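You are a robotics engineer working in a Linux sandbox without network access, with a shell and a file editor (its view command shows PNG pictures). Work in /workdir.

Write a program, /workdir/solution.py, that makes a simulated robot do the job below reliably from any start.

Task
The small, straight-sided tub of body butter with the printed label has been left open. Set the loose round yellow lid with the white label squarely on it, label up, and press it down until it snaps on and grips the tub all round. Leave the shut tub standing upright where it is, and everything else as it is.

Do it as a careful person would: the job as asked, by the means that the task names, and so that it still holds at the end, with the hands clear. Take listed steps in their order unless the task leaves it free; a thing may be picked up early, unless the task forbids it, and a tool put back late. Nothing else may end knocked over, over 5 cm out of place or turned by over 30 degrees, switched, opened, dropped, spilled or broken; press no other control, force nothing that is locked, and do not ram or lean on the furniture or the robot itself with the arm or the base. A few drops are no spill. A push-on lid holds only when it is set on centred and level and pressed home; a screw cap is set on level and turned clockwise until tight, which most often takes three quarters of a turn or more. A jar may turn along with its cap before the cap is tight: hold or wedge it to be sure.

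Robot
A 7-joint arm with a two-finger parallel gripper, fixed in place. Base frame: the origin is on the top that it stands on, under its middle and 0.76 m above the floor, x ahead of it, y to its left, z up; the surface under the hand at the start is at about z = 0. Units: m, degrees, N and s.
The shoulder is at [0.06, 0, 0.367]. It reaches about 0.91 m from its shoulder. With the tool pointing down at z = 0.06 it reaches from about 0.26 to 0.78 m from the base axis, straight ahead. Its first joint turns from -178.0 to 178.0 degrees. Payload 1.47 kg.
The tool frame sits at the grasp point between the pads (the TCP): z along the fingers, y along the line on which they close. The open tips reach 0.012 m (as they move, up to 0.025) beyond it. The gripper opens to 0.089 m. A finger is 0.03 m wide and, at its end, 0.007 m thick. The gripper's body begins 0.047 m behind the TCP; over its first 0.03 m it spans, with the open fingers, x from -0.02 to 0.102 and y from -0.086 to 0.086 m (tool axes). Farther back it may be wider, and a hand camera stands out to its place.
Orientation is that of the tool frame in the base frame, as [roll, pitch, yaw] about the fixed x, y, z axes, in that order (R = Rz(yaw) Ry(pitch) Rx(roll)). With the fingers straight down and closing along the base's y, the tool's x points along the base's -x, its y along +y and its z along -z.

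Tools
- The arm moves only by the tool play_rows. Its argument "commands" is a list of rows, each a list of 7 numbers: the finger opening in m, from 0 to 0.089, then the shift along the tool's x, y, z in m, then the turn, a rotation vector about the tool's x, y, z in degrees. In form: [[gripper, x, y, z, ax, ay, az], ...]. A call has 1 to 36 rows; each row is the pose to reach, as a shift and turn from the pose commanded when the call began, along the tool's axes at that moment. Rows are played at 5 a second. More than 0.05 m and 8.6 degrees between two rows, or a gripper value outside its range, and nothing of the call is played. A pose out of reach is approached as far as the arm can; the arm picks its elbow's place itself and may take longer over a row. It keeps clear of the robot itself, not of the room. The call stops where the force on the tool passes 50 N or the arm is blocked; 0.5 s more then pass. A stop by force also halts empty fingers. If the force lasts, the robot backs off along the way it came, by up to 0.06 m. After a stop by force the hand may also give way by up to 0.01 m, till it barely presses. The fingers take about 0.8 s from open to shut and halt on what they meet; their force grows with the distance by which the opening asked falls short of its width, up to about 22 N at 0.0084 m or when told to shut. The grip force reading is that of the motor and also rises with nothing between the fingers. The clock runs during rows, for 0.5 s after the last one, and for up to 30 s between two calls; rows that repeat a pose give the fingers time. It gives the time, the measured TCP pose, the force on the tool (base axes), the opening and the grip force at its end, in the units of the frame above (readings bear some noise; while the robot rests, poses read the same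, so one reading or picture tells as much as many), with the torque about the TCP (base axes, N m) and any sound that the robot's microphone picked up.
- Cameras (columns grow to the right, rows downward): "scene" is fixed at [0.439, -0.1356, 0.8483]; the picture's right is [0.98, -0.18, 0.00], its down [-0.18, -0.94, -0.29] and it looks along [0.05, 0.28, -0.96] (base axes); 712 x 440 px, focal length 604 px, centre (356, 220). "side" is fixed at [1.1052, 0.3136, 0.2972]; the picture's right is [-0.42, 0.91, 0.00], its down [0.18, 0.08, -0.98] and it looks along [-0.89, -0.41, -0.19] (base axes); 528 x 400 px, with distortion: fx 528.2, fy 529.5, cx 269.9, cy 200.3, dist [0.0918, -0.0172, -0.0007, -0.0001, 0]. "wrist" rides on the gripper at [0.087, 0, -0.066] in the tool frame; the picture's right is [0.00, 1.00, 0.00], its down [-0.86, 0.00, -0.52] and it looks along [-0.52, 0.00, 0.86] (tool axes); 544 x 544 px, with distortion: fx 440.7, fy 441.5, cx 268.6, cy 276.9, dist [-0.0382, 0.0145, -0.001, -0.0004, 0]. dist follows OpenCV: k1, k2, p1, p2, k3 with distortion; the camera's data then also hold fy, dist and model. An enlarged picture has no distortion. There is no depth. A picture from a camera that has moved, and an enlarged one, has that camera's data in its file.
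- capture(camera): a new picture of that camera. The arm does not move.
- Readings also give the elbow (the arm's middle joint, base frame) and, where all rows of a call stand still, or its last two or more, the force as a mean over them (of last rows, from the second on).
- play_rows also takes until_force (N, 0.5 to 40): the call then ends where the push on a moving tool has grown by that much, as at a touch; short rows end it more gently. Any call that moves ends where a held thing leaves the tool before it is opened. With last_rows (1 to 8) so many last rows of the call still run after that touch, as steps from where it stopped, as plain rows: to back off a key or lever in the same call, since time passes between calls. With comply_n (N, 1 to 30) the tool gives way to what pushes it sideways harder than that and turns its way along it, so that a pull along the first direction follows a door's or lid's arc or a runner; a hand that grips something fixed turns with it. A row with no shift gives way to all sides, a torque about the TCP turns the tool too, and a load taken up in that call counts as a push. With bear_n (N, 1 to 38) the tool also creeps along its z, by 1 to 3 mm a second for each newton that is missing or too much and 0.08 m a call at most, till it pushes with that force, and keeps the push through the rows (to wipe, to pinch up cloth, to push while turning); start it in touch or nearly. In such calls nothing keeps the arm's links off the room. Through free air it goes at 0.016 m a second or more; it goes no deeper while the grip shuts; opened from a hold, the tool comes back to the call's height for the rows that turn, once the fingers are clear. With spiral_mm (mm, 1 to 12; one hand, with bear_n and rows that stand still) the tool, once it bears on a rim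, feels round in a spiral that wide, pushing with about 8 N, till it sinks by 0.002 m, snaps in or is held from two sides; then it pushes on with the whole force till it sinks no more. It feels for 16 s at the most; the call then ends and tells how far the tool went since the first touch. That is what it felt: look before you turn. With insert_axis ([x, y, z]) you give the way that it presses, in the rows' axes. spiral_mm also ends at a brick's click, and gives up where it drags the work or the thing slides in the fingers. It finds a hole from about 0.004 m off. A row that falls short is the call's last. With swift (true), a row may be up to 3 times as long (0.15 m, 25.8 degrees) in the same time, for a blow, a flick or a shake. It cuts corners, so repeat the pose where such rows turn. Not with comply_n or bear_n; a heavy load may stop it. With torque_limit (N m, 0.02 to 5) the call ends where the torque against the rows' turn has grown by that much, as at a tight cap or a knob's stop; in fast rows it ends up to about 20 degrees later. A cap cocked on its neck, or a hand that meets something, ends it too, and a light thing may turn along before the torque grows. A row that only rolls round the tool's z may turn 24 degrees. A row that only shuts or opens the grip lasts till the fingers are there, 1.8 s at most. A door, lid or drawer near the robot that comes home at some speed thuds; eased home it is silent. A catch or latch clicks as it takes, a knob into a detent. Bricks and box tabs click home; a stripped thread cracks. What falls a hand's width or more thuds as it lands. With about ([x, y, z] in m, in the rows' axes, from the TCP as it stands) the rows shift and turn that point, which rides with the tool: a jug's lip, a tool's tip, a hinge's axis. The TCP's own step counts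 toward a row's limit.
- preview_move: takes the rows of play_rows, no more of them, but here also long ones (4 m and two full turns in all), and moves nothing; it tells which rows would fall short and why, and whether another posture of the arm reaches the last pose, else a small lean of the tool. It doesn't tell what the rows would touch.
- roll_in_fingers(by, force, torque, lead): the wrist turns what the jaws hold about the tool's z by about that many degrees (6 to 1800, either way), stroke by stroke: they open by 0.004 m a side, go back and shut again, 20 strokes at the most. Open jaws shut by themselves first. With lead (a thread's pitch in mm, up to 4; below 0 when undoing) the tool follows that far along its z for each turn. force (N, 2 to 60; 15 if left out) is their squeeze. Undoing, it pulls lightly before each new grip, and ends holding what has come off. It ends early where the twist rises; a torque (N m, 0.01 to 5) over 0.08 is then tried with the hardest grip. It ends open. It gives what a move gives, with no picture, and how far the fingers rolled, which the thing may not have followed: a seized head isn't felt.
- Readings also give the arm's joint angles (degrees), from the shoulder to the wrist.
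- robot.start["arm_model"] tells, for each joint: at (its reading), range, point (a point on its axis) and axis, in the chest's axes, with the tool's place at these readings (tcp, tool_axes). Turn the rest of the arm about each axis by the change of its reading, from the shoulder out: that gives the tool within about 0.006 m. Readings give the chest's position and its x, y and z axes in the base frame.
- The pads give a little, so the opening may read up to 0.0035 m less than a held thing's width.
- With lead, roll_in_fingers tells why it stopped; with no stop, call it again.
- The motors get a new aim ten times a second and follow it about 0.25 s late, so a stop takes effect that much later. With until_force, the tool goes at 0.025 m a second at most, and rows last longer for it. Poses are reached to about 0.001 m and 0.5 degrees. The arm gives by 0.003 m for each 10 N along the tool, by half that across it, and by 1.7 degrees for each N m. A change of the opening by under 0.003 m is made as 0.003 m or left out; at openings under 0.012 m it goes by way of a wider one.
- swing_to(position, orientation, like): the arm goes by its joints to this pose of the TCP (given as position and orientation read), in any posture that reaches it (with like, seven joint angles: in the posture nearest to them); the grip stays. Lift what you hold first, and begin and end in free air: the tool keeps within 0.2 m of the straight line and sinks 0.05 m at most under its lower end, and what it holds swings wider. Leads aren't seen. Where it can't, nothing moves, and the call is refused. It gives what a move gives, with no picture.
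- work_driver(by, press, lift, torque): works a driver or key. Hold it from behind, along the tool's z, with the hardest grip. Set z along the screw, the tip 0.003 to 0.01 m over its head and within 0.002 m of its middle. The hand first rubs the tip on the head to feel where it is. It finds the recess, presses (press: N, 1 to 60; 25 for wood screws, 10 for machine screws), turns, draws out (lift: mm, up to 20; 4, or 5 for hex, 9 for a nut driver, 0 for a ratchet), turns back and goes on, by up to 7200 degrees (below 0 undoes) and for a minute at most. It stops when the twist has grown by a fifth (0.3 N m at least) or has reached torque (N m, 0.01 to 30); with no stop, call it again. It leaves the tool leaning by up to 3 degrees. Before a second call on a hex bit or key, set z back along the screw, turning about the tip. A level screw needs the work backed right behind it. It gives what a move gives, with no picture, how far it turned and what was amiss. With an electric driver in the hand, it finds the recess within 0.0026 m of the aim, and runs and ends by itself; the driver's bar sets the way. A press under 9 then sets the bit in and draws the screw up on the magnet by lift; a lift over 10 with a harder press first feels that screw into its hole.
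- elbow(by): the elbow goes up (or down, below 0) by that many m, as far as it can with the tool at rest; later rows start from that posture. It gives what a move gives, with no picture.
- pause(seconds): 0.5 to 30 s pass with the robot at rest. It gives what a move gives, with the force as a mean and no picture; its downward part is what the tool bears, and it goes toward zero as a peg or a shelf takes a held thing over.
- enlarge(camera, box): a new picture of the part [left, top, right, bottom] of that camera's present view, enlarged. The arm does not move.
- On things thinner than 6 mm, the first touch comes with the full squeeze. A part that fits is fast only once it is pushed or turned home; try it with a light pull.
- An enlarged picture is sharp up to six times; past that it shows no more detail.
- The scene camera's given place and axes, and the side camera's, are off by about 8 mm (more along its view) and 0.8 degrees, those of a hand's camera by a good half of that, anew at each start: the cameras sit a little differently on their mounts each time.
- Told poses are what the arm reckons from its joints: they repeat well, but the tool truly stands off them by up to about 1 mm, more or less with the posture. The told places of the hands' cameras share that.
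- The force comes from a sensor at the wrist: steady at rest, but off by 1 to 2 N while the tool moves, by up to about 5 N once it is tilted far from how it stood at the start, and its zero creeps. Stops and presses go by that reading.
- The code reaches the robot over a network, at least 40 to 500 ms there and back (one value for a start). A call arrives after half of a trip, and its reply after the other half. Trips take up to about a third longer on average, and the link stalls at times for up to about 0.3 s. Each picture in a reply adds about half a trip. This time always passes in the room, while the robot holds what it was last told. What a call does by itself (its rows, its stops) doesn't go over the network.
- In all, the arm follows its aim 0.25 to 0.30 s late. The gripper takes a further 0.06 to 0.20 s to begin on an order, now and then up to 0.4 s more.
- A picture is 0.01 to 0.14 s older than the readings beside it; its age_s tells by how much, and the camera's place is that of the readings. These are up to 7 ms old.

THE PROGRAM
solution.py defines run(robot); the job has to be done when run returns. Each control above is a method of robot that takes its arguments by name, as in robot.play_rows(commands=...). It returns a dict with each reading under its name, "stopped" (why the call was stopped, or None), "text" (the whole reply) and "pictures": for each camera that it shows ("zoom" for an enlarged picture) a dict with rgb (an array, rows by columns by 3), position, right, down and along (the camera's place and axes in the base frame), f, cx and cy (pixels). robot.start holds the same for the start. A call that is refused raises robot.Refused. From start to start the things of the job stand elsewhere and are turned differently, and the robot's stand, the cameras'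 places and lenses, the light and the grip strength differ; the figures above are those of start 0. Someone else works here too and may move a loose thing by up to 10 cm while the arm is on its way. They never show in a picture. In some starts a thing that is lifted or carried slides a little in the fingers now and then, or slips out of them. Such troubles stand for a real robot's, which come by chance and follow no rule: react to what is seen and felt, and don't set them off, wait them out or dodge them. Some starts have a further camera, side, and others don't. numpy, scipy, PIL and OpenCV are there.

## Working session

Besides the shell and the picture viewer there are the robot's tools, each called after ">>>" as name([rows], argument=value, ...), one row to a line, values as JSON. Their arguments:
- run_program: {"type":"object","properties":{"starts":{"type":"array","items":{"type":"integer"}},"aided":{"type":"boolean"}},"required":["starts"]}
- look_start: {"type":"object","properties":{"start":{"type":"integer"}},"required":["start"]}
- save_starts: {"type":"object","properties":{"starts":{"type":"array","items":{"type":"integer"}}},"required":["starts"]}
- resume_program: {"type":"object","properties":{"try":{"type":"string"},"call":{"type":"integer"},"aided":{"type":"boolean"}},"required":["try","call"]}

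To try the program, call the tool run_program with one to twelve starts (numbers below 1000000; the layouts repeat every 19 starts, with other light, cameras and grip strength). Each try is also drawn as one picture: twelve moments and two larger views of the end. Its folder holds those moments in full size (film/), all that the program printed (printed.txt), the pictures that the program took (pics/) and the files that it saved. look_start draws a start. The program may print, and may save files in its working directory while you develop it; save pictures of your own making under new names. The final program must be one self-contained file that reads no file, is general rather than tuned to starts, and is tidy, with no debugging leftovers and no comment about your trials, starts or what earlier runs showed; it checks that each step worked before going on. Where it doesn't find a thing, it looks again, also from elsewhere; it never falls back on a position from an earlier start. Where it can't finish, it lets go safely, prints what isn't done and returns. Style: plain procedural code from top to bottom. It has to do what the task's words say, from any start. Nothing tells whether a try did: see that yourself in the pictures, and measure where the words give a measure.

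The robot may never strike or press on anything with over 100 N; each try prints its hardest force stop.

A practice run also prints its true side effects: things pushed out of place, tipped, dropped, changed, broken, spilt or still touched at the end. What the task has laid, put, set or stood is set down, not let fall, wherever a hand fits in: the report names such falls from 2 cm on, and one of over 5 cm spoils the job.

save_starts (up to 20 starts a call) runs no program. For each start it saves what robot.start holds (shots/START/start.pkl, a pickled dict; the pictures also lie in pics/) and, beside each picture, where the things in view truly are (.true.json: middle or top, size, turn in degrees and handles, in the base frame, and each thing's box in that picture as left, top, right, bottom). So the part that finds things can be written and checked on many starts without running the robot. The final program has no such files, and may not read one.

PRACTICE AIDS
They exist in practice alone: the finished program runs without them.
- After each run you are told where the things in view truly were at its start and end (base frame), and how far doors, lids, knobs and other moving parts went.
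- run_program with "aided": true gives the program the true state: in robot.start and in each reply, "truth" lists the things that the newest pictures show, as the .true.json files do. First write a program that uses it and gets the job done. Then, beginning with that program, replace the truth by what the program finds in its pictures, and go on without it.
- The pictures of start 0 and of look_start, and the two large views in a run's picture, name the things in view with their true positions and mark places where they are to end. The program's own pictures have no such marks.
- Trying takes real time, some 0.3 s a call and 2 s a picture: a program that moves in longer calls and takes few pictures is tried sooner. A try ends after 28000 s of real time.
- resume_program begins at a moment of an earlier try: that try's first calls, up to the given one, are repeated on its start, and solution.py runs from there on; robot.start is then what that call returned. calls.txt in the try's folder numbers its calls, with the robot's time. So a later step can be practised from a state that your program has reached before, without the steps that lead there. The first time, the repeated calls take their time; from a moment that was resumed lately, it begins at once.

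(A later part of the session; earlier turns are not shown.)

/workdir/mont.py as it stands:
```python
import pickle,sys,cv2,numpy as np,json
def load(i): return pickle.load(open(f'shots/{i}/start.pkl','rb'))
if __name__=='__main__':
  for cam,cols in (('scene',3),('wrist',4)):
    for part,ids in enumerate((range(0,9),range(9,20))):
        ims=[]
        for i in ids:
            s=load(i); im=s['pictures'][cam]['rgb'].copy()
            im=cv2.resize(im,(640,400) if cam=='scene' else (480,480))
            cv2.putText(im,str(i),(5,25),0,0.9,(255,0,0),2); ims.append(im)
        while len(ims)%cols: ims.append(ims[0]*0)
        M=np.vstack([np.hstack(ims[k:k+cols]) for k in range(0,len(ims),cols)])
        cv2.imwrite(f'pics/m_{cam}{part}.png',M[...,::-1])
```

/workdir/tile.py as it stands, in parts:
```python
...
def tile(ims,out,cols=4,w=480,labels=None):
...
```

View /workdir/pics/t.png

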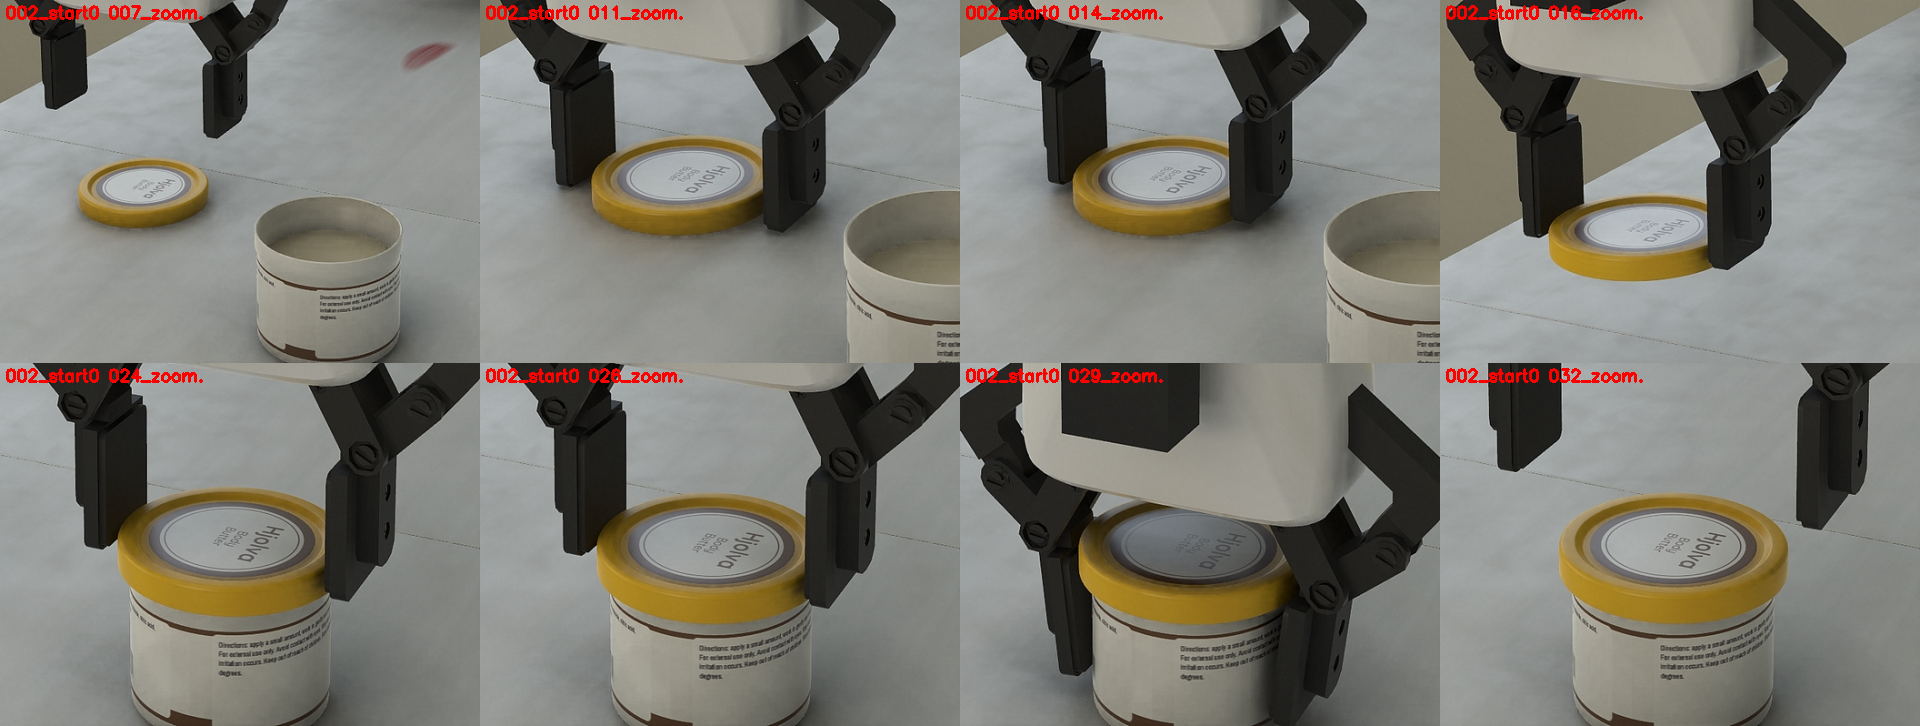

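>>> save_starts(starts=[20,21,22,23,24,25,26,27,28,29,30,31,32,33,34,35,36,37,38,39])

```text
shots/20: start.pkl, pics/000_scene.true.json, pics/000_wrist.true.json, pics/000_side.true.json
shots/21: start.pkl, pics/000_scene.true.json, pics/000_wrist.true.json, pics/000_side.true.json
shots/22: start.pkl, pics/000_scene.true.json, pics/000_wrist.true.json, pics/000_side.true.json
shots/23: start.pkl, pics/000_scene.true.json, pics/000_wrist.true.json, pics/000_side.true.json
shots/24: start.pkl, pics/000_scene.true.json, pics/000_wrist.true.json, pics/000_side.true.json
shots/25: start.pkl, pics/000_scene.true.json, pics/000_wrist.true.json, pics/000_side.true.json
shots/26: start.pkl, pics/000_scene.true.json, pics/000_wrist.true.json, pics/000_side.true.json
shots/27: start.pkl, pics/000_scene.true.json, pics/000_wrist.true.json, pics/000_side.true.json
shots/28: start.pkl, pics/000_scene.true.json, pics/000_wrist.true.json, pics/000_side.true.json
shots/29: start.pkl, pics/000_scene.true.json, pics/000_wrist.true.json, pics/000_side.true.json
shots/30: start.pkl, pics/000_scene.true.json, pics/000_wrist.true.json, pics/000_side.true.json
shots/31: start.pkl, pics/000_scene.true.json, pics/000_wrist.true.json, pics/000_side.true.json
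shots/32: start.pkl, pics/000_scene.true.json, pics/000_wrist.true.json, pics/000_side.true.json
shots/33: start.pkl, pics/000_scene.true.json, pics/000_wrist.true.json, pics/000_side.true.json
shots/34: start.pkl, pics/000_scene.true.json, pics/000_wrist.true.json, pics/000_side.true.json
shots/35: start.pkl, pics/000_scene.true.json, pics/000_wrist.true.json, pics/000_side.true.json
shots/36: start.pkl, pics/000_scene.true.json, pics/000_wrist.true.json, pics/000_side.true.json
shots/37: start.pkl, pics/000_scene.true.json, pics/000_wrist.true.json, pics/000_side.true.json
shots/38: start.pkl, pics/000_scene.true.json, pics/000_wrist.true.json, pics/000_side.true.json
shots/39: start.pkl, pics/000_scene.true.json, pics/000_wrist.true.json, pics/000_side.true.json
```

>>> save_starts(starts=[40,41,42,43,44,45,46,47,48,49,50,51,52,53,54,55,56,57,58,59])

```text
shots/40: start.pkl, pics/000_scene.true.json, pics/000_wrist.true.json, pics/000_side.true.json
shots/41: start.pkl, pics/000_scene.true.json, pics/000_wrist.true.json, pics/000_side.true.json
shots/42: start.pkl, pics/000_scene.true.json, pics/000_wrist.true.json, pics/000_side.true.json
shots/43: start.pkl, pics/000_scene.true.json, pics/000_wrist.true.json, pics/000_side.true.json
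shots/44: start.pkl, pics/000_scene.true.json, pics/000_wrist.true.json, pics/000_side.true.json
shots/45: start.pkl, pics/000_scene.true.json, pics/000_wrist.true.json, pics/000_side.true.json
shots/46: start.pkl, pics/000_scene.true.json, pics/000_wrist.true.json, pics/000_side.true.json
shots/47: start.pkl, pics/000_scene.true.json, pics/000_wrist.true.json, pics/000_side.true.json
shots/48: start.pkl, pics/000_scene.true.json, pics/000_wrist.true.json, pics/000_side.true.json
shots/49: start.pkl, pics/000_scene.true.json, pics/000_wrist.true.json, pics/000_side.true.json
shots/50: start.pkl, pics/000_scene.true.json, pics/000_wrist.true.json, pics/000_side.true.json
shots/51: start.pkl, pics/000_scene.true.json, pics/000_wrist.true.json, pics/000_side.true.json
shots/52: start.pkl, pics/000_scene.true.json, pics/000_wrist.true.json, pics/000_side.true.json
shots/53: start.pkl, pics/000_scene.true.json, pics/000_wrist.true.json, pics/000_side.true.json
shots/54: start.pkl, pics/000_scene.true.json, pics/000_wrist.true.json, pics/000_side.true.json
shots/55: start.pkl, pics/000_scene.true.json, pics/000_wrist.true.json, pics/000_side.true.json
shots/56: start.pkl, pics/000_scene.true.json, pics/000_wrist.true.json, pics/000_side.true.json
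shots/57: start.pkl, pics/000_scene.true.json, pics/000_wrist.true.json, pics/000_side.true.json
shots/58: start.pkl, pics/000_scene.true.json, pics/000_wrist.true.json, pics/000_side.true.json
shots/59: start.pkl, pics/000_scene.true.json, pics/000_wrist.true.json, pics/000_side.true.json
```

>>> save_starts(starts=[60,61,62,63,64,65,66,67,68,69,70,71,72,73,74,75,76,77,78,79])

```text
shots/60: start.pkl, pics/000_scene.true.json, pics/000_wrist.true.json, pics/000_side.true.json
shots/61: start.pkl, pics/000_scene.true.json, pics/000_wrist.true.json, pics/000_side.true.json
shots/62: start.pkl, pics/000_scene.true.json, pics/000_wrist.true.json, pics/000_side.true.json
shots/63: start.pkl, pics/000_scene.true.json, pics/000_wrist.true.json, pics/000_side.true.json
shots/64: start.pkl, pics/000_scene.true.json, pics/000_wrist.true.json, pics/000_side.true.json
shots/65: start.pkl, pics/000_scene.true.json, pics/000_wrist.true.json, pics/000_side.true.json
shots/66: start.pkl, pics/000_scene.true.json, pics/000_wrist.true.json, pics/000_side.true.json
shots/67: start.pkl, pics/000_scene.true.json, pics/000_wrist.true.json, pics/000_side.true.json
shots/68: start.pkl, pics/000_scene.true.json, pics/000_wrist.true.json, pics/000_side.true.json
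shots/69: start.pkl, pics/000_scene.true.json, pics/000_wrist.true.json, pics/000_side.true.json
shots/70: start.pkl, pics/000_scene.true.json, pics/000_wrist.true.json, pics/000_side.true.json
shots/71: start.pkl, pics/000_scene.true.json, pics/000_wrist.true.json, pics/000_side.true.json
shots/72: start.pkl, pics/000_scene.true.json, pics/000_wrist.true.json, pics/000_side.true.json
shots/73: start.pkl, pics/000_scene.true.json, pics/000_wrist.true.json, pics/000_side.true.json
shots/74: start.pkl, pics/000_scene.true.json, pics/000_wrist.true.json, pics/000_side.true.json
shots/75: start.pkl, pics/000_scene.true.json, pics/000_wrist.true.json, pics/000_side.true.json
shots/76: start.pkl, pics/000_scene.true.json, pics/000_wrist.true.json, pics/000_side.true.json
shots/77: start.pkl, pics/000_scene.true.json, pics/000_wrist.true.json, pics/000_side.true.json
shots/78: start.pkl, pics/000_scene.true.json, pics/000_wrist.true.json, pics/000_side.true.json
shots/79: start.pkl, pics/000_scene.true.json, pics/000_wrist.true.json, pics/000_side.true.json
```

```bash
cd /workdir; cat > truth.py <<'E'
import json,glob,numpy as np,os
def things(i):
    out=[]
    for f in glob.glob(f'shots/{i}/pics/*.true.json'): out+=json.load(open(f))['things']
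    return out
def truth(i):
    lid=tub=None
    for k in [i]+[j for j in range(i%19,200,19) if os.path.exists(f'shots/{j}')]:
        for t in things(k):
            if t['name']=='lid' and t['size'][0]>0.06 and lid is None: lid=np.array(t['centre'])
            if t['name']=='body butter' and tub is None: tub=np.array(t['centre'])
    return lid,tub
E
python3 - <<'E'
from mont import *; from truth import *; from tile import tile
for i in range(19):
    print(i,truth(i),[truth(j)[1][:2].tolist() for j in range(i+19,80,19)], [ 'side' in load(j)['pictures'] for j in range(i,80,19)])
ims=[];lab=[]
for i in range(20,80):
    s=load(i)
    t=[t for t in json.load(open(f'shots/{i}/pics/000_scene.true.json'))['things'] if t['name']=='body butter']
    if not t or 'box' not in t[0]: print('no tub',i); continue
    l,tp,r,b=t[0]['box'];cx,cy=(l+r)//2,(tp+b)//2
    im=cv2.copyMakeBorder(s['pictures']['scene']['rgb'],50,50,50,50,0)[cy+5:cy+95,cx+5:cx+95,::-1]
    ims.append(np.ascontiguousarray(im));lab.append(str(i))
tile(ims,'pics/t.png',10,180,lab)
print(set((load(i)['pictures']['wrist']['f'],load(i)['pictures']['wrist']['rgb'].shape, tuple(load(i)['pictures']['wrist'].get('dist',[]))) for i in range(80)))
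print([(np.round(load(i)['position'],2).tolist()) for i in range(20,80)])
E
```

```text
0 (array([ 0.55 , -0.03 ,  0.005]), array([0.632, 0.113, 0.025])) [[0.632, 0.113], [0.632, 0.113], [0.632, 0.113], [0.632, 0.113]] [True, True, True, True, True]
1 (array([ 0.55 , -0.03 ,  0.005]), array([0.613, 0.069, 0.025])) [[0.613, 0.069], [0.613, 0.069], [0.613, 0.069], [0.613, 0.069]] [True, True, True, True, True]
2 (array([ 0.55 , -0.03 ,  0.005]), array([0.612, 0.077, 0.025])) [[0.612, 0.077], [0.612, 0.077], [0.612, 0.077], [0.612, 0.077]] [True, True, True, True, True]
3 (array([0.55 , 0.02 , 0.005]), array([0.469, 0.278, 0.025])) [[0.469, 0.278], [0.469, 0.278], [0.469, 0.278], [0.469, 0.278]] [True, True, True, True, True]
4 (array([0.55 , 0.02 , 0.005]), array([0.428, 0.126, 0.025])) [[0.428, 0.126], [0.428, 0.126], [0.428, 0.126]] [True, True, True, True]
5 (array([0.5  , 0.02 , 0.005]), array([0.569, 0.156, 0.025])) [[0.569, 0.156], [0.569, 0.156], [0.569, 0.156]] [True, True, True, True]
6 (array([ 0.55 , -0.03 ,  0.005]), array([0.59 , 0.264, 0.025])) [[0.59, 0.264], [0.59, 0.264], [0.59, 0.264]] [True, True, True, True]
7 (array([0.233, 0.233, 0.005]), array([0.291, 0.074, 0.025])) [[0.291, 0.074], [0.291, 0.074], [0.291, 0.074]] [True, True, True, True]
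8 (array([0.5  , 0.02 , 0.005]), array([0.457, 0.115, 0.025])) [[0.457, 0.115], [0.457, 0.115], [0.457, 0.115]] [True, True, True, True]
9 (array([0.233, 0.233, 0.005]), array([0.31 , 0.071, 0.025])) [[0.31, 0.071], [0.31, 0.071], [0.31, 0.071]] [True, True, True, True]
10 (array([0.55 , 0.02 , 0.005]), array([0.451, 0.083, 0.025])) [[0.451, 0.083], [0.451, 0.083], [0.451, 0.083]] [True, True, True, True]
11 (array([0.5  , 0.02 , 0.005]), array([0.384, 0.111, 0.025])) [[0.384, 0.111], [0.384, 0.111], [0.384, 0.111]] [True, True, True, True]
12 (array([0.6  , 0.02 , 0.005]), array([0.638, 0.329, 0.025])) [[0.638, 0.329], [0.638, 0.329], [0.638, 0.329]] [True, True, True, True]
13 (array([0.6  , 0.02 , 0.005]), array([0.496, 0.262, 0.025])) [[0.496, 0.262], [0.496, 0.262], [0.496, 0.262]] [True, True, True, True]
14 (array([0.55 , 0.02 , 0.005]), array([0.557, 0.335, 0.025])) [[0.557, 0.335], [0.557, 0.335], [0.557, 0.335]] [True, True, True, True]
15 (array([0.233, 0.163, 0.005]), array([0.396, 0.042, 0.025])) [[0.396, 0.042], [0.396, 0.042], [0.396, 0.042]] [True, True, True, True]
16 (array([ 0.6  , -0.03 ,  0.005]), array([0.674, 0.148, 0.025])) [[0.674, 0.148], [0.674, 0.148], [0.674, 0.148]] [True, True, True, True]
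17 (array([0.55 , 0.02 , 0.005]), array([0.309, 0.096, 0.025])) [[0.309, 0.096], [0.309, 0.096], [0.309, 0.096]] [True, True, True, True]
18 (array([0.55 , 0.02 , 0.005]), array([0.309, 0.104, 0.025])) [[0.309, 0.104], [0.309, 0.104], [0.309, 0.104]] [True, True, True, True]
{(440.7, (544, 544, 3), (np.float64(-0.0382), np.float64(0.0145), np.float64(-0.001), np.float64(-0.0004), np.float64(0.0)))}
[[0.36, 0.11, 0.28], [0.46, 0.08, 0.28], [0.52, 0.13, 0.25], [0.51, -0.15, 0.25], [0.42, -0.11, 0.33], [0.47, -0.25, 0.27], [0.51, -0.16, 0.28], [0.24, 0.26, 0.33], [0.31, 0.33, 0.31], [0.28, 0.31, 0.23], [0.3, 0.29, 0.31], [0.52, 0.14, 0.24], [0.33, 0.2, 0.25], [0.44, -0.0, 0.33], [0.26, 0.34, 0.28], [0.53, 0.09, 0.23], [0.34, 0.38, 0.33], [0.49, 0.2, 0.26], [0.46, -0.01, 0.3], [0.27, -0.23, 0.31], [0.49, 0.16, 0.24], [0.52, -0.1, 0.26], [0.33, 0.24, 0.29], [0.29, 0.24, 0.24], [0.44, -0.03, 0.29], [0.36, 0.14, 0.27], [0.49, 0.2, 0.24], [0.46, -0.06, 0.27], [0.46, 0.01, 0.27], [0.51, -0.17, 0.25], [0.32, 0.35, 0.33], [0.21, 0.44, 0.32], [0.46, -0.15, 0.27], [0.52, -0.13, 0.23], [0.3, 0.34, 0.28], [0.46, 0.03, 0.32], [0.4, -0.22, 0.24], [0.42, -0.19, 0.32], [0.45, -0.11, 0.31], [0.5, -0.2, 0.26], [0.32, 0.24, 0.24], [0.41, -0.26, 0.3], [0.42, 0.33, 0.32], [0.37, 0.12, 0.31], [0.45, 0.12, 0.31], [0.51, -0.17, 0.23], [0.2, 0.32, 0.3], [0.53, 0.05, 0.25], [0.3, 0.22, 0.25], [0.52, 0.14, 0.26], [0.46, 0.07, 0.28], [0.22, 0.31, 0.26], [0.52, -0.13, 0.25], [0.46, 0.27, 0.26], [0.52, -0.13, 0.25], [0.46, -0.06, 0.29], [0.51, 0.02, 0.23], [0.46, -0.04, 0.32], [0.46, 0.05, 0.29], [0.45, 0.08, 0.32]]
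```

View /workdir/pics/t.png

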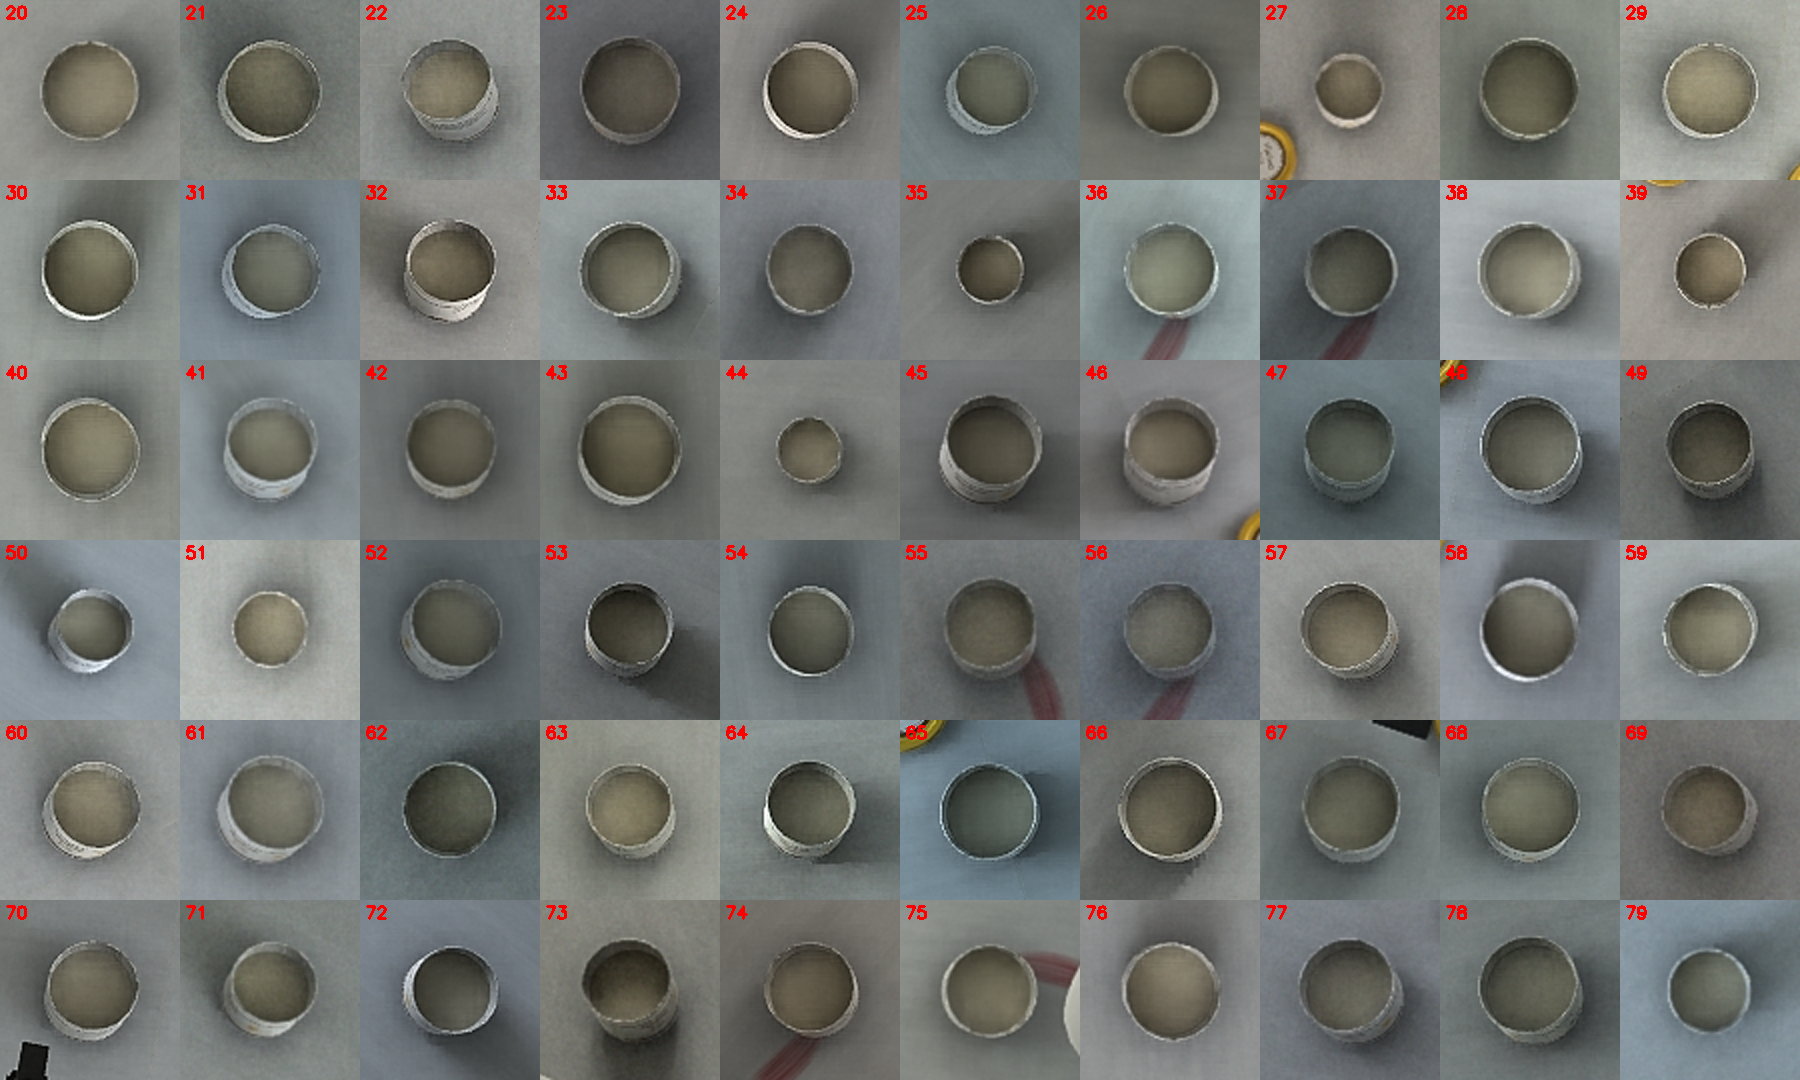

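```bash
cd /workdir; cat > vis.py <<'E'
import cv2
import numpy as np

LID_R, LID_H = 0.036, 0.010
TUB_R, TUB_H = 0.032, 0.049
CELL = 0.002

def project(cam, points):
    d = np.asarray(points, float) - cam["position"]
    depth = d @ cam["along"]
    depth = np.where(depth > 0.01, depth, np.nan)
    x, y = d @ cam["right"] / depth, d @ cam["down"] / depth
    k1, k2, p1, p2, k3 = cam.get("dist", np.zeros(5))
    r2 = x * x + y * y
    r2 = np.where(r2 < 1.5, r2, np.nan)
    k = 1 + r2 * (k1 + r2 * (k2 + r2 * k3))
    u = x * k + 2 * p1 * x * y + p2 * (r2 + 2 * x * x)
    v = y * k + 2 * p2 * x * y + p1 * (r2 + 2 * y * y)
    return np.stack([cam["cx"] + cam["f"] * u, cam["cy"] + cam.get("fy", cam["f"]) * v], -1)

def sample(image, pixels):
    p = np.nan_to_num(pixels, nan=-99.0).astype(np.float32)
    return cv2.remap(image, p[..., 0], p[..., 1], cv2.INTER_LINEAR, borderMode=cv2.BORDER_CONSTANT, borderValue=(np.nan,) * 3)

def top_view(cam, z):
    x, y = np.meshgrid(np.arange(-0.2, 0.95, CELL), np.arange(-0.8, 0.8, CELL), indexing="ij")
    grid = np.stack([x, y, np.full_like(x, z)], -1)
    rgb = cv2.GaussianBlur(cam["rgb"].astype(np.float32), (0, 0), 0.8)
    return grid, sample(rgb, project(cam, grid))

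def yellowness(rgb):
    return np.log((rgb[..., 0] + rgb[..., 1]) / 2 + 4) - np.log(rgb[..., 2] + 4)
def redness(rgb):
    return np.log(rgb[..., 0] + 4) - np.log(rgb[..., 1] + 4)

def ring_means(values, inner, outer, sectors):
    n = int(outer / CELL) + 1
    a, b = np.mgrid[-n:n + 1, -n:n + 1] * CELL
    r = np.hypot(a, b)
    sector = np.floor((np.arctan2(a, b) / (2 * np.pi) % 1) * sectors)
    seen = np.isfinite(values).astype(np.float32)
    values = np.nan_to_num(values).astype(np.float32)
    means = []
    for k in range(sectors):
        kernel = ((r >= inner) & (r <= outer) & (sector == k)).astype(np.float32)
        kernel /= kernel.sum()
        share = cv2.filter2D(seen, -1, kernel)
        means.append(np.where(share > 0.6, cv2.filter2D(values, -1, kernel) / np.maximum(share, 0.1), np.nan))
    return np.array(means)

def peaks(grid, score, least, count=3):
    score = np.nan_to_num(score, nan=-9)
    found = []
    while len(found) < count and score.max() > least:
        k = np.unravel_index(score.argmax(), score.shape)
        found.append((grid[k][:2], score[k]))
        score[np.linalg.norm(grid - grid[k], axis=-1) < 0.04] = -9
    return found

def spot_lid(cam, z=LID_H, least=0.0):
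    grid, rgb = top_view(cam, z)
    yellow = np.clip((yellowness(rgb) - 0.45) / 0.4, 0, 1) * (np.abs(redness(rgb) - 0.22) < 0.3)
    ring = np.sort(np.nan_to_num(ring_means(yellow, 0.028, 0.034, 8)), 0)[1:4].mean(0)
    return peaks(grid, ring - ring_means(yellow, 0, 0.018, 1)[0] - ring_means(yellow, 0.042, 0.05, 1)[0], least)

def spot_tub(cam, least=0.0):
    grid, rgb = top_view(cam, TUB_H - 0.008)
    yellow, red = yellowness(rgb), redness(rgb)
    inside = ring_means(yellow, 0, 0.022, 4)
    outside = np.sort(ring_means(yellow, 0.034, 0.044, 8), 0)
    mean = ring_means(yellow, 0, 0.022, 1)[0]
    spread = np.sqrt(np.maximum(ring_means(yellow ** 2, 0, 0.022, 1)[0] - mean ** 2, 0))
    tint = ring_means(red, 0, 0.022, 1)[0] - ring_means(red, 0.034, 0.044, 1)[0]
    score = inside.min(0) - outside[5] - spread - np.abs(tint - 0.03) - np.abs(outside[5] - outside[1])
    score[mean - outside[3] > 0.5] = -9
    return peaks(grid, score, least)
E
cat > t1.py <<'E'
from mont import *; from truth import *; from vis import *; import time
t0=time.time()
for i in range(80):
    s=load(i); lid,tub=truth(i); c=s['pictures']['scene']
    L=spot_lid(c,least=-1);T=spot_tub(c,least=-1)
    print(i,'lid',[(round(float(np.linalg.norm(p-lid[:2]))*1000),round(float(v),2)) for p,v in L[:2]],'tub',[(round(float(np.linalg.norm(p-tub[:2]))*1000),round(float(v),3)) for p,v in T[:3]])
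print(time.time()-t0)
E
python3 t1.py
```

```text
0 lid [(25, 0.9), (115, 0.0)] tub [(29, 0.095), (544, 0.024), (702, -0.0)]
1 lid [(12, 0.78), (460, 0.0)] tub [(11, 0.106), (441, 0.005), (406, -0.001)]
2 lid [(10, 0.92), (475, 0.0)] tub [(15, 0.122), (527, 0.02), (398, -0.006)]
3 lid [(17, 0.91), (462, 0.0)] tub [(18, 0.136), (506, 0.02), (528, 0.0)]
4 lid [(3, 0.95), (124, 0.0)] tub [(6, 0.131), (240, -0.013), (323, -0.018)]
5 lid [(6, 0.89), (116, 0.0)] tub [(7, 0.118), (366, -0.01), (368, -0.013)]
6 lid [(10, 0.71), (649, 0.0)] tub [(11, 0.13), (650, 0.011), (443, 0.008)]
7 lid [(14, 0.95), (209, 0.0)] tub [(4, 0.13), (394, -0.005), (419, -0.008)]
8 lid [(13, 0.95), (444, 0.0)] tub [(10, 0.124), (524, 0.019), (340, 0.001)]
9 lid [(6, 0.91), (114, 0.0)] tub [(7, 0.12), (273, -0.002), (343, -0.024)]
10 lid [(22, 0.84), (427, 0.0)] tub [(20, 0.122), (314, 0.012), (351, -0.005)]
11 lid [(4, 0.98), (466, 0.0)] tub [(2, 0.126), (454, 0.017), (298, -0.006)]
12 lid [(4, 0.69), (630, 0.0)] tub [(7, 0.116), (627, 0.006), (265, 0.004)]
13 lid [(27, 0.92), (793, 0.0)] tub [(27, 0.13), (527, 0.027), (379, 0.023)]
14 lid [(17, 0.99), (436, 0.0)] tub [(17, 0.107), (255, -0.009), (444, -0.01)]
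15 lid [(21, 0.93), (431, 0.0)] tub [(20, 0.104), (194, 0.08), (209, -0.005)]
16 lid [(19, 0.95), (566, 0.0)] tub [(10, 0.121), (539, -0.0), (535, -0.0)]
17 lid [(4, 0.99), (439, 0.0)] tub [(4, 0.164), (676, 0.038), (354, -0.009)]
18 lid [(7, 0.94), (640, 0.0)] tub [(13, 0.145), (295, 0.011), (347, -0.001)]
19 lid [(8, 0.82), (423, 0.0)] tub [(15, 0.114), (358, -0.0), (467, -0.008)]
20 lid [(7, 0.89), (438, 0.0)] tub [(6, 0.108), (398, 0.009), (516, -0.005)]
21 lid [(12, 0.94), (449, 0.0)] tub [(8, 0.11), (356, -0.013), (376, -0.014)]
22 lid [(22, 0.95), (464, 0.0)] tub [(24, 0.094), (180, -0.001), (184, -0.009)]
23 lid [(4, 0.88), (236, 0.0)] tub [(7, 0.125), (403, -0.004), (417, -0.008)]
24 lid [(14, 0.9), (701, 0.01)] tub [(12, 0.13), (488, 0.022), (448, 0.005)]
25 lid [(26, 0.79), (665, 0.0)] tub [(20, 0.123), (295, 0.001), (461, -0.004)]
26 lid [(15, 0.9), (558, 0.0)] tub [(16, 0.113), (299, -0.003), (281, -0.006)]
27 lid [(23, 0.9), (485, 0.0)] tub [(25, 0.117), (524, 0.008), (359, -0.007)]
28 lid [(6, 0.98), (224, 0.0)] tub [(12, 0.125), (334, 0.002), (461, -0.002)]
29 lid [(4, 0.87), (143, 0.0)] tub [(9, 0.104), (342, -0.012), (279, -0.016)]
30 lid [(11, 0.93), (467, 0.0)] tub [(12, 0.134), (301, 0.005), (443, -0.004)]
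31 lid [(23, 0.76), (651, 0.0)] tub [(25, 0.126), (290, 0.005), (450, 0.002)]
32 lid [(7, 0.93), (430, 0.0)] tub [(15, 0.124), (338, -0.01), (231, -0.013)]
33 lid [(14, 0.94), (80, 0.0)] tub [(16, 0.123), (500, -0.005), (513, -0.006)]
34 lid [(27, 0.84), (650, 0.0)] tub [(21, 0.129), (412, 0.012), (507, -0.008)]
35 lid [(12, 0.92), (650, 0.0)] tub [(11, 0.122), (527, 0.002), (684, -0.003)]
36 lid [(12, 0.93), (470, 0.0)] tub [(16, 0.097), (300, 0.01), (493, -0.008)]
37 lid [(9, 0.78), (429, 0.0)] tub [(4, 0.144), (505, -0.007), (416, -0.017)]
38 lid [(4, 0.9), (130, 0.0)] tub [(1, 0.122), (373, 0.005), (492, -0.007)]
39 lid [(7, 0.96), (651, 0.0)] tub [(6, 0.133), (696, 0.015), (560, 0.005)]
40 lid [(11, 0.97), (266, 0.0)] tub [(13, 0.101), (558, 0.013), (419, -0.003)]
41 lid [(6, 0.92), (641, 0.0)] tub [(7, 0.113), (280, -0.001), (182, -0.003)]
42 lid [(14, 0.81), (616, 0.0)] tub [(11, 0.118), (275, 0.001), (434, 0.001)]
43 lid [(14, 0.98), (627, 0.0)] tub [(15, 0.116), (543, 0.003), (524, 0.001)]
44 lid [(8, 0.83), (432, 0.0)] tub [(8, 0.114), (631, 0.032), (276, -0.003)]
45 lid [(4, 1.0), (116, 0.0)] tub [(4, 0.117), (253, 0.007), (708, -0.004)]
46 lid [(7, 0.87), (468, 0.0)] tub [(3, 0.101), (346, -0.006), (364, -0.009)]
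47 lid [(17, 0.89), (118, 0.0)] tub [(16, 0.111), (425, 0.046), (204, -0.006)]
48 lid [(3, 0.81), (222, 0.0)] tub [(7, 0.136), (226, 0.01), (552, -0.01)]
49 lid [(15, 0.98), (180, 0.0)] tub [(17, 0.114), (364, -0.004), (359, -0.013)]
50 lid [(20, 0.78), (444, 0.0)] tub [(11, 0.123), (431, 0.009), (639, 0.008)]
51 lid [(6, 0.8), (631, 0.0)] tub [(4, 0.118), (505, 0.035), (443, 0.011)]
52 lid [(12, 0.85), (445, 0.0)] tub [(17, 0.117), (238, 0.014), (584, 0.007)]
53 lid [(3, 0.99), (244, 0.0)] tub [(14, 0.107), (474, 0.002), (612, -0.003)]
54 lid [(16, 0.97), (647, 0.0)] tub [(18, 0.122), (349, 0.003), (665, -0.001)]
55 lid [(16, 0.91), (217, 0.0)] tub [(12, 0.134), (304, -0.003), (403, -0.005)]
56 lid [(2, 0.83), (430, 0.0)] tub [(5, 0.111), (292, 0.013), (303, 0.007)]
57 lid [(10, 0.95), (117, 0.0)] tub [(10, 0.127), (402, 0.007), (385, -0.002)]
58 lid [(6, 0.86), (467, 0.0)] tub [(7, 0.139), (549, -0.004), (380, -0.006)]
59 lid [(9, 0.89), (482, 0.0)] tub [(7, 0.135), (527, 0.016), (385, -0.007)]
60 lid [(30, 0.79), (449, 0.0)] tub [(20, 0.124), (206, 0.0), (198, -0.007)]
61 lid [(14, 0.81), (431, 0.0)] tub [(20, 0.114), (506, 0.015), (271, 0.014)]
62 lid [(26, 0.9), (576, 0.0)] tub [(26, 0.121), (383, -0.005), (432, -0.009)]
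63 lid [(19, 0.93), (652, 0.0)] tub [(15, 0.096), (521, -0.005), (246, -0.008)]
64 lid [(13, 0.91), (273, 0.0)] tub [(15, 0.118), (727, 0.012), (383, -0.005)]
65 lid [(20, 0.89), (81, 0.0)] tub [(23, 0.138), (336, 0.007), (423, -0.006)]
66 lid [(9, 0.95), (203, 0.0)] tub [(10, 0.12), (321, -0.003), (436, -0.01)]
67 lid [(3, 0.92), (450, 0.0)] tub [(3, 0.104), (344, 0.006), (340, -0.009)]
68 lid [(11, 0.98), (433, 0.0)] tub [(9, 0.12), (252, -0.007), (530, -0.016)]
69 lid [(464, 0.0), (635, 0.0)] tub [(4, 0.12), (273, -0.009), (181, -0.009)]
70 lid [(3, 0.9), (470, 0.0)] tub [(3, 0.116), (497, 0.007), (185, -0.002)]
71 lid [(8, 0.99), (475, 0.0)] tub [(13, 0.121), (429, 0.012), (217, -0.008)]
72 lid [(23, 0.88), (262, 0.0)] tub [(18, 0.107), (280, 0.011), (207, -0.017)]
73 lid [(18, 1.0), (427, 0.0)] tub [(24, 0.122), (440, -0.012), (119, -0.024)]
74 lid [(10, 0.09), (454, 0.0)] tub [(13, 0.123), (508, -0.004), (350, -0.007)]
75 lid [(8, 0.89), (238, 0.0)] tub [(9, 0.116), (278, 0.027), (377, 0.023)]
76 lid [(12, 0.8), (644, 0.0)] tub [(14, 0.118), (564, 0.001), (377, -0.004)]
77 lid [(12, 0.94), (119, 0.0)] tub [(13, 0.121), (269, 0.057), (355, 0.035)]
78 lid [(13, 0.92), (112, 0.0)] tub [(8, 0.112), (445, -0.011), (541, -0.013)]
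79 lid [(7, 0.54), (439, 0.0)] tub [(15, 0.126), (492, 0.013), (268, 0.005)]
104.73442435264587
```

```bash
cd /workdir; python3 - <<'E'
from mont import *; from truth import *; from vis import *; from tile import tile
ims=[]
for i in (69,74,79,12,6,65):
    s=load(i); c=s['pictures']['scene']; lid,_=truth(i)
    u,v=project(c,lid).astype(int)
    im=cv2.copyMakeBorder(c['rgb'],60,60,60,60,0)[v:v+120,u:u+120]
    f=im.astype(np.float32); y=yellowness(f); m=y>np.percentile(y,93)
    print(i,'table',np.median(f.reshape(-1,3),0),'ring',np.median(f[m],0),np.median(y),np.median(y[m]),np.median(redness(f)),np.median(redness(f)[m]))
    ims.append(np.ascontiguousarray(im[...,::-1]))
tile(ims,'pics/t.png',6,300)
E
cp vis.py /tmp/vis_part.py
cat > explore_tail.py <<'E'

import pickle
from scipy.spatial.transform import Rotation as Rot
def pose(r):
    return np.array(r["position"],float), Rot.from_euler("xyz", r["orientation"], degrees=True)
def down(yaw): return Rot.from_euler("xyz",[180,0,yaw],degrees=True)
LOG=[]
S={}
def brief(r): return {k:r[k] for k in ('time','position','orientation','force','opening','grasp_force','joint angles','heard','stopped') if r.get(k) is not None}
def rows_to(p,R,grip,step=0.04):
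    p0,R0=S['cmd']
    d=R0.inv().apply(np.array(p)-p0); w=(R0.inv()*R).as_rotvec(degrees=True)
    n=int(max(1,np.ceil(np.linalg.norm(d)/step),np.ceil(np.linalg.norm(w)/8)))
    return [[float(v) for v in [grip,*(d*k/n),*(w*k/n)]] for k in range(1,n+1)]
def move(robot, p, R, grip, step=0.04, **kw):
    r=robot.play_rows(commands=rows_to(p,R,grip,step),**kw)
    S['cmd']=(np.array(p,float),R) if not r['stopped'] else pose(r)
    print('--',np.round(p,4),kw,brief(r))
    return r
def snap(robot,tag):
    r=robot.pause(seconds=0.5); print('   pause',r['position'],r['orientation'])
    r=robot.capture(camera='wrist'); r['tag']=tag; LOG.append(r); print('   shot',tag,r.get('position'),r.get('orientation')); return r
def run(robot):
    r=robot.start
    S['cmd']=pose(r)
    lid=spot_lid(r['pictures']['scene'])[0][0]; tub=spot_tub(r['pictures']['scene'])[0][0]
    j7=r['joint angles'][6]
    yaw=180+(-90 if j7<0 else 90)
    R=down(yaw)
    print(robot.preview_move(commands=rows_to([*lid,0.2],R,0.089,0.2)[-1:]))
    move(robot,[*lid,0.2],R,0.089); r=snap(robot,'lid')
    lid=np.array([t for t in r['truth'] if t['name']=='lid' and t['size'][0]>0.06][0]['centre'][:2])
    move(robot,[*tub,0.2],R,0.089); r=snap(robot,'tub')
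    tub=np.array([t for t in r['truth'] if t['name']=='body butter'][0]['centre'][:2])
    for z in (0.14,0.10): 
        move(robot,[*tub,z],R,0.089); snap(robot,'tub')
    th=np.degrees(np.arctan2(tub[1],tub[0]))
    R=down(th)
    move(robot,[*tub,0.14],R,0.089); snap(robot,'tub')
    move(robot,[*tub,0.10],R,0.089); snap(robot,'tub')
    for z in (0.14,0.09,0.05):
        move(robot,[*lid,z],R,0.089); snap(robot,'lid')
    print(robot.preview_move(commands=rows_to([0.17,0.1,0.02],R,0.089)[-1:]))
    move(robot,[*lid,0.02],R,0.089); snap(robot,'lid')
    move(robot,[*lid,0.02],R,0.06); snap(robot,'held')
    move(robot,[*lid,0.16],R,0.06); snap(robot,'held')
    for z in (0.16,0.13,0.10,0.08):
        move(robot,[*tub,z],R,0.06); snap(robot,'over')
    r=move(robot,[*tub,0.05],R,0.06,until_force=3); snap(robot,'touch')
    p=S['cmd'][0]
    for k in range(1,7):
        r=move(robot,p-[0,0,0.001*k],R,0.06)
    snap(robot,'pressed')
    move(robot,p-[0,0,0.001],R,0.06)
    move(robot,p-[0,0,0.001],R,0.089)
    move(robot,[*tub,0.10],R,0.089); snap(robot,'shut')
    move(robot,[*tub,0.14],R,0.089); snap(robot,'shut')
    pickle.dump(LOG,open('log.pkl','wb'))
E
cat vis.py explore_tail.py > solution.py
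```

```text
69 table [150. 148. 145.] ring [146.  143.5 138. ] 0.018809319 0.04683113 0.0072202682 0.019169807
74 table [130. 127. 121.] ring [117. 110.  87.] 0.058725357 0.2419138 0.022642612 0.102415085
79 table [141. 157. 167.] ring [136. 125.  64.] -0.11039543 0.58644366 -0.10265398 0.0888716
12 table [123. 134. 142.] ring [122. 114.  63.] -0.09193754 0.5520687 -0.08434105 0.11086273
6 table [121. 128. 134.] ring [113.  101.5  53. ] -0.06634188 0.58097005 -0.055570126 0.12783337
65 table [114. 134. 146.] ring [123. 113.  38.] -0.15732002 0.9888698 -0.16251898 0.08701134
```

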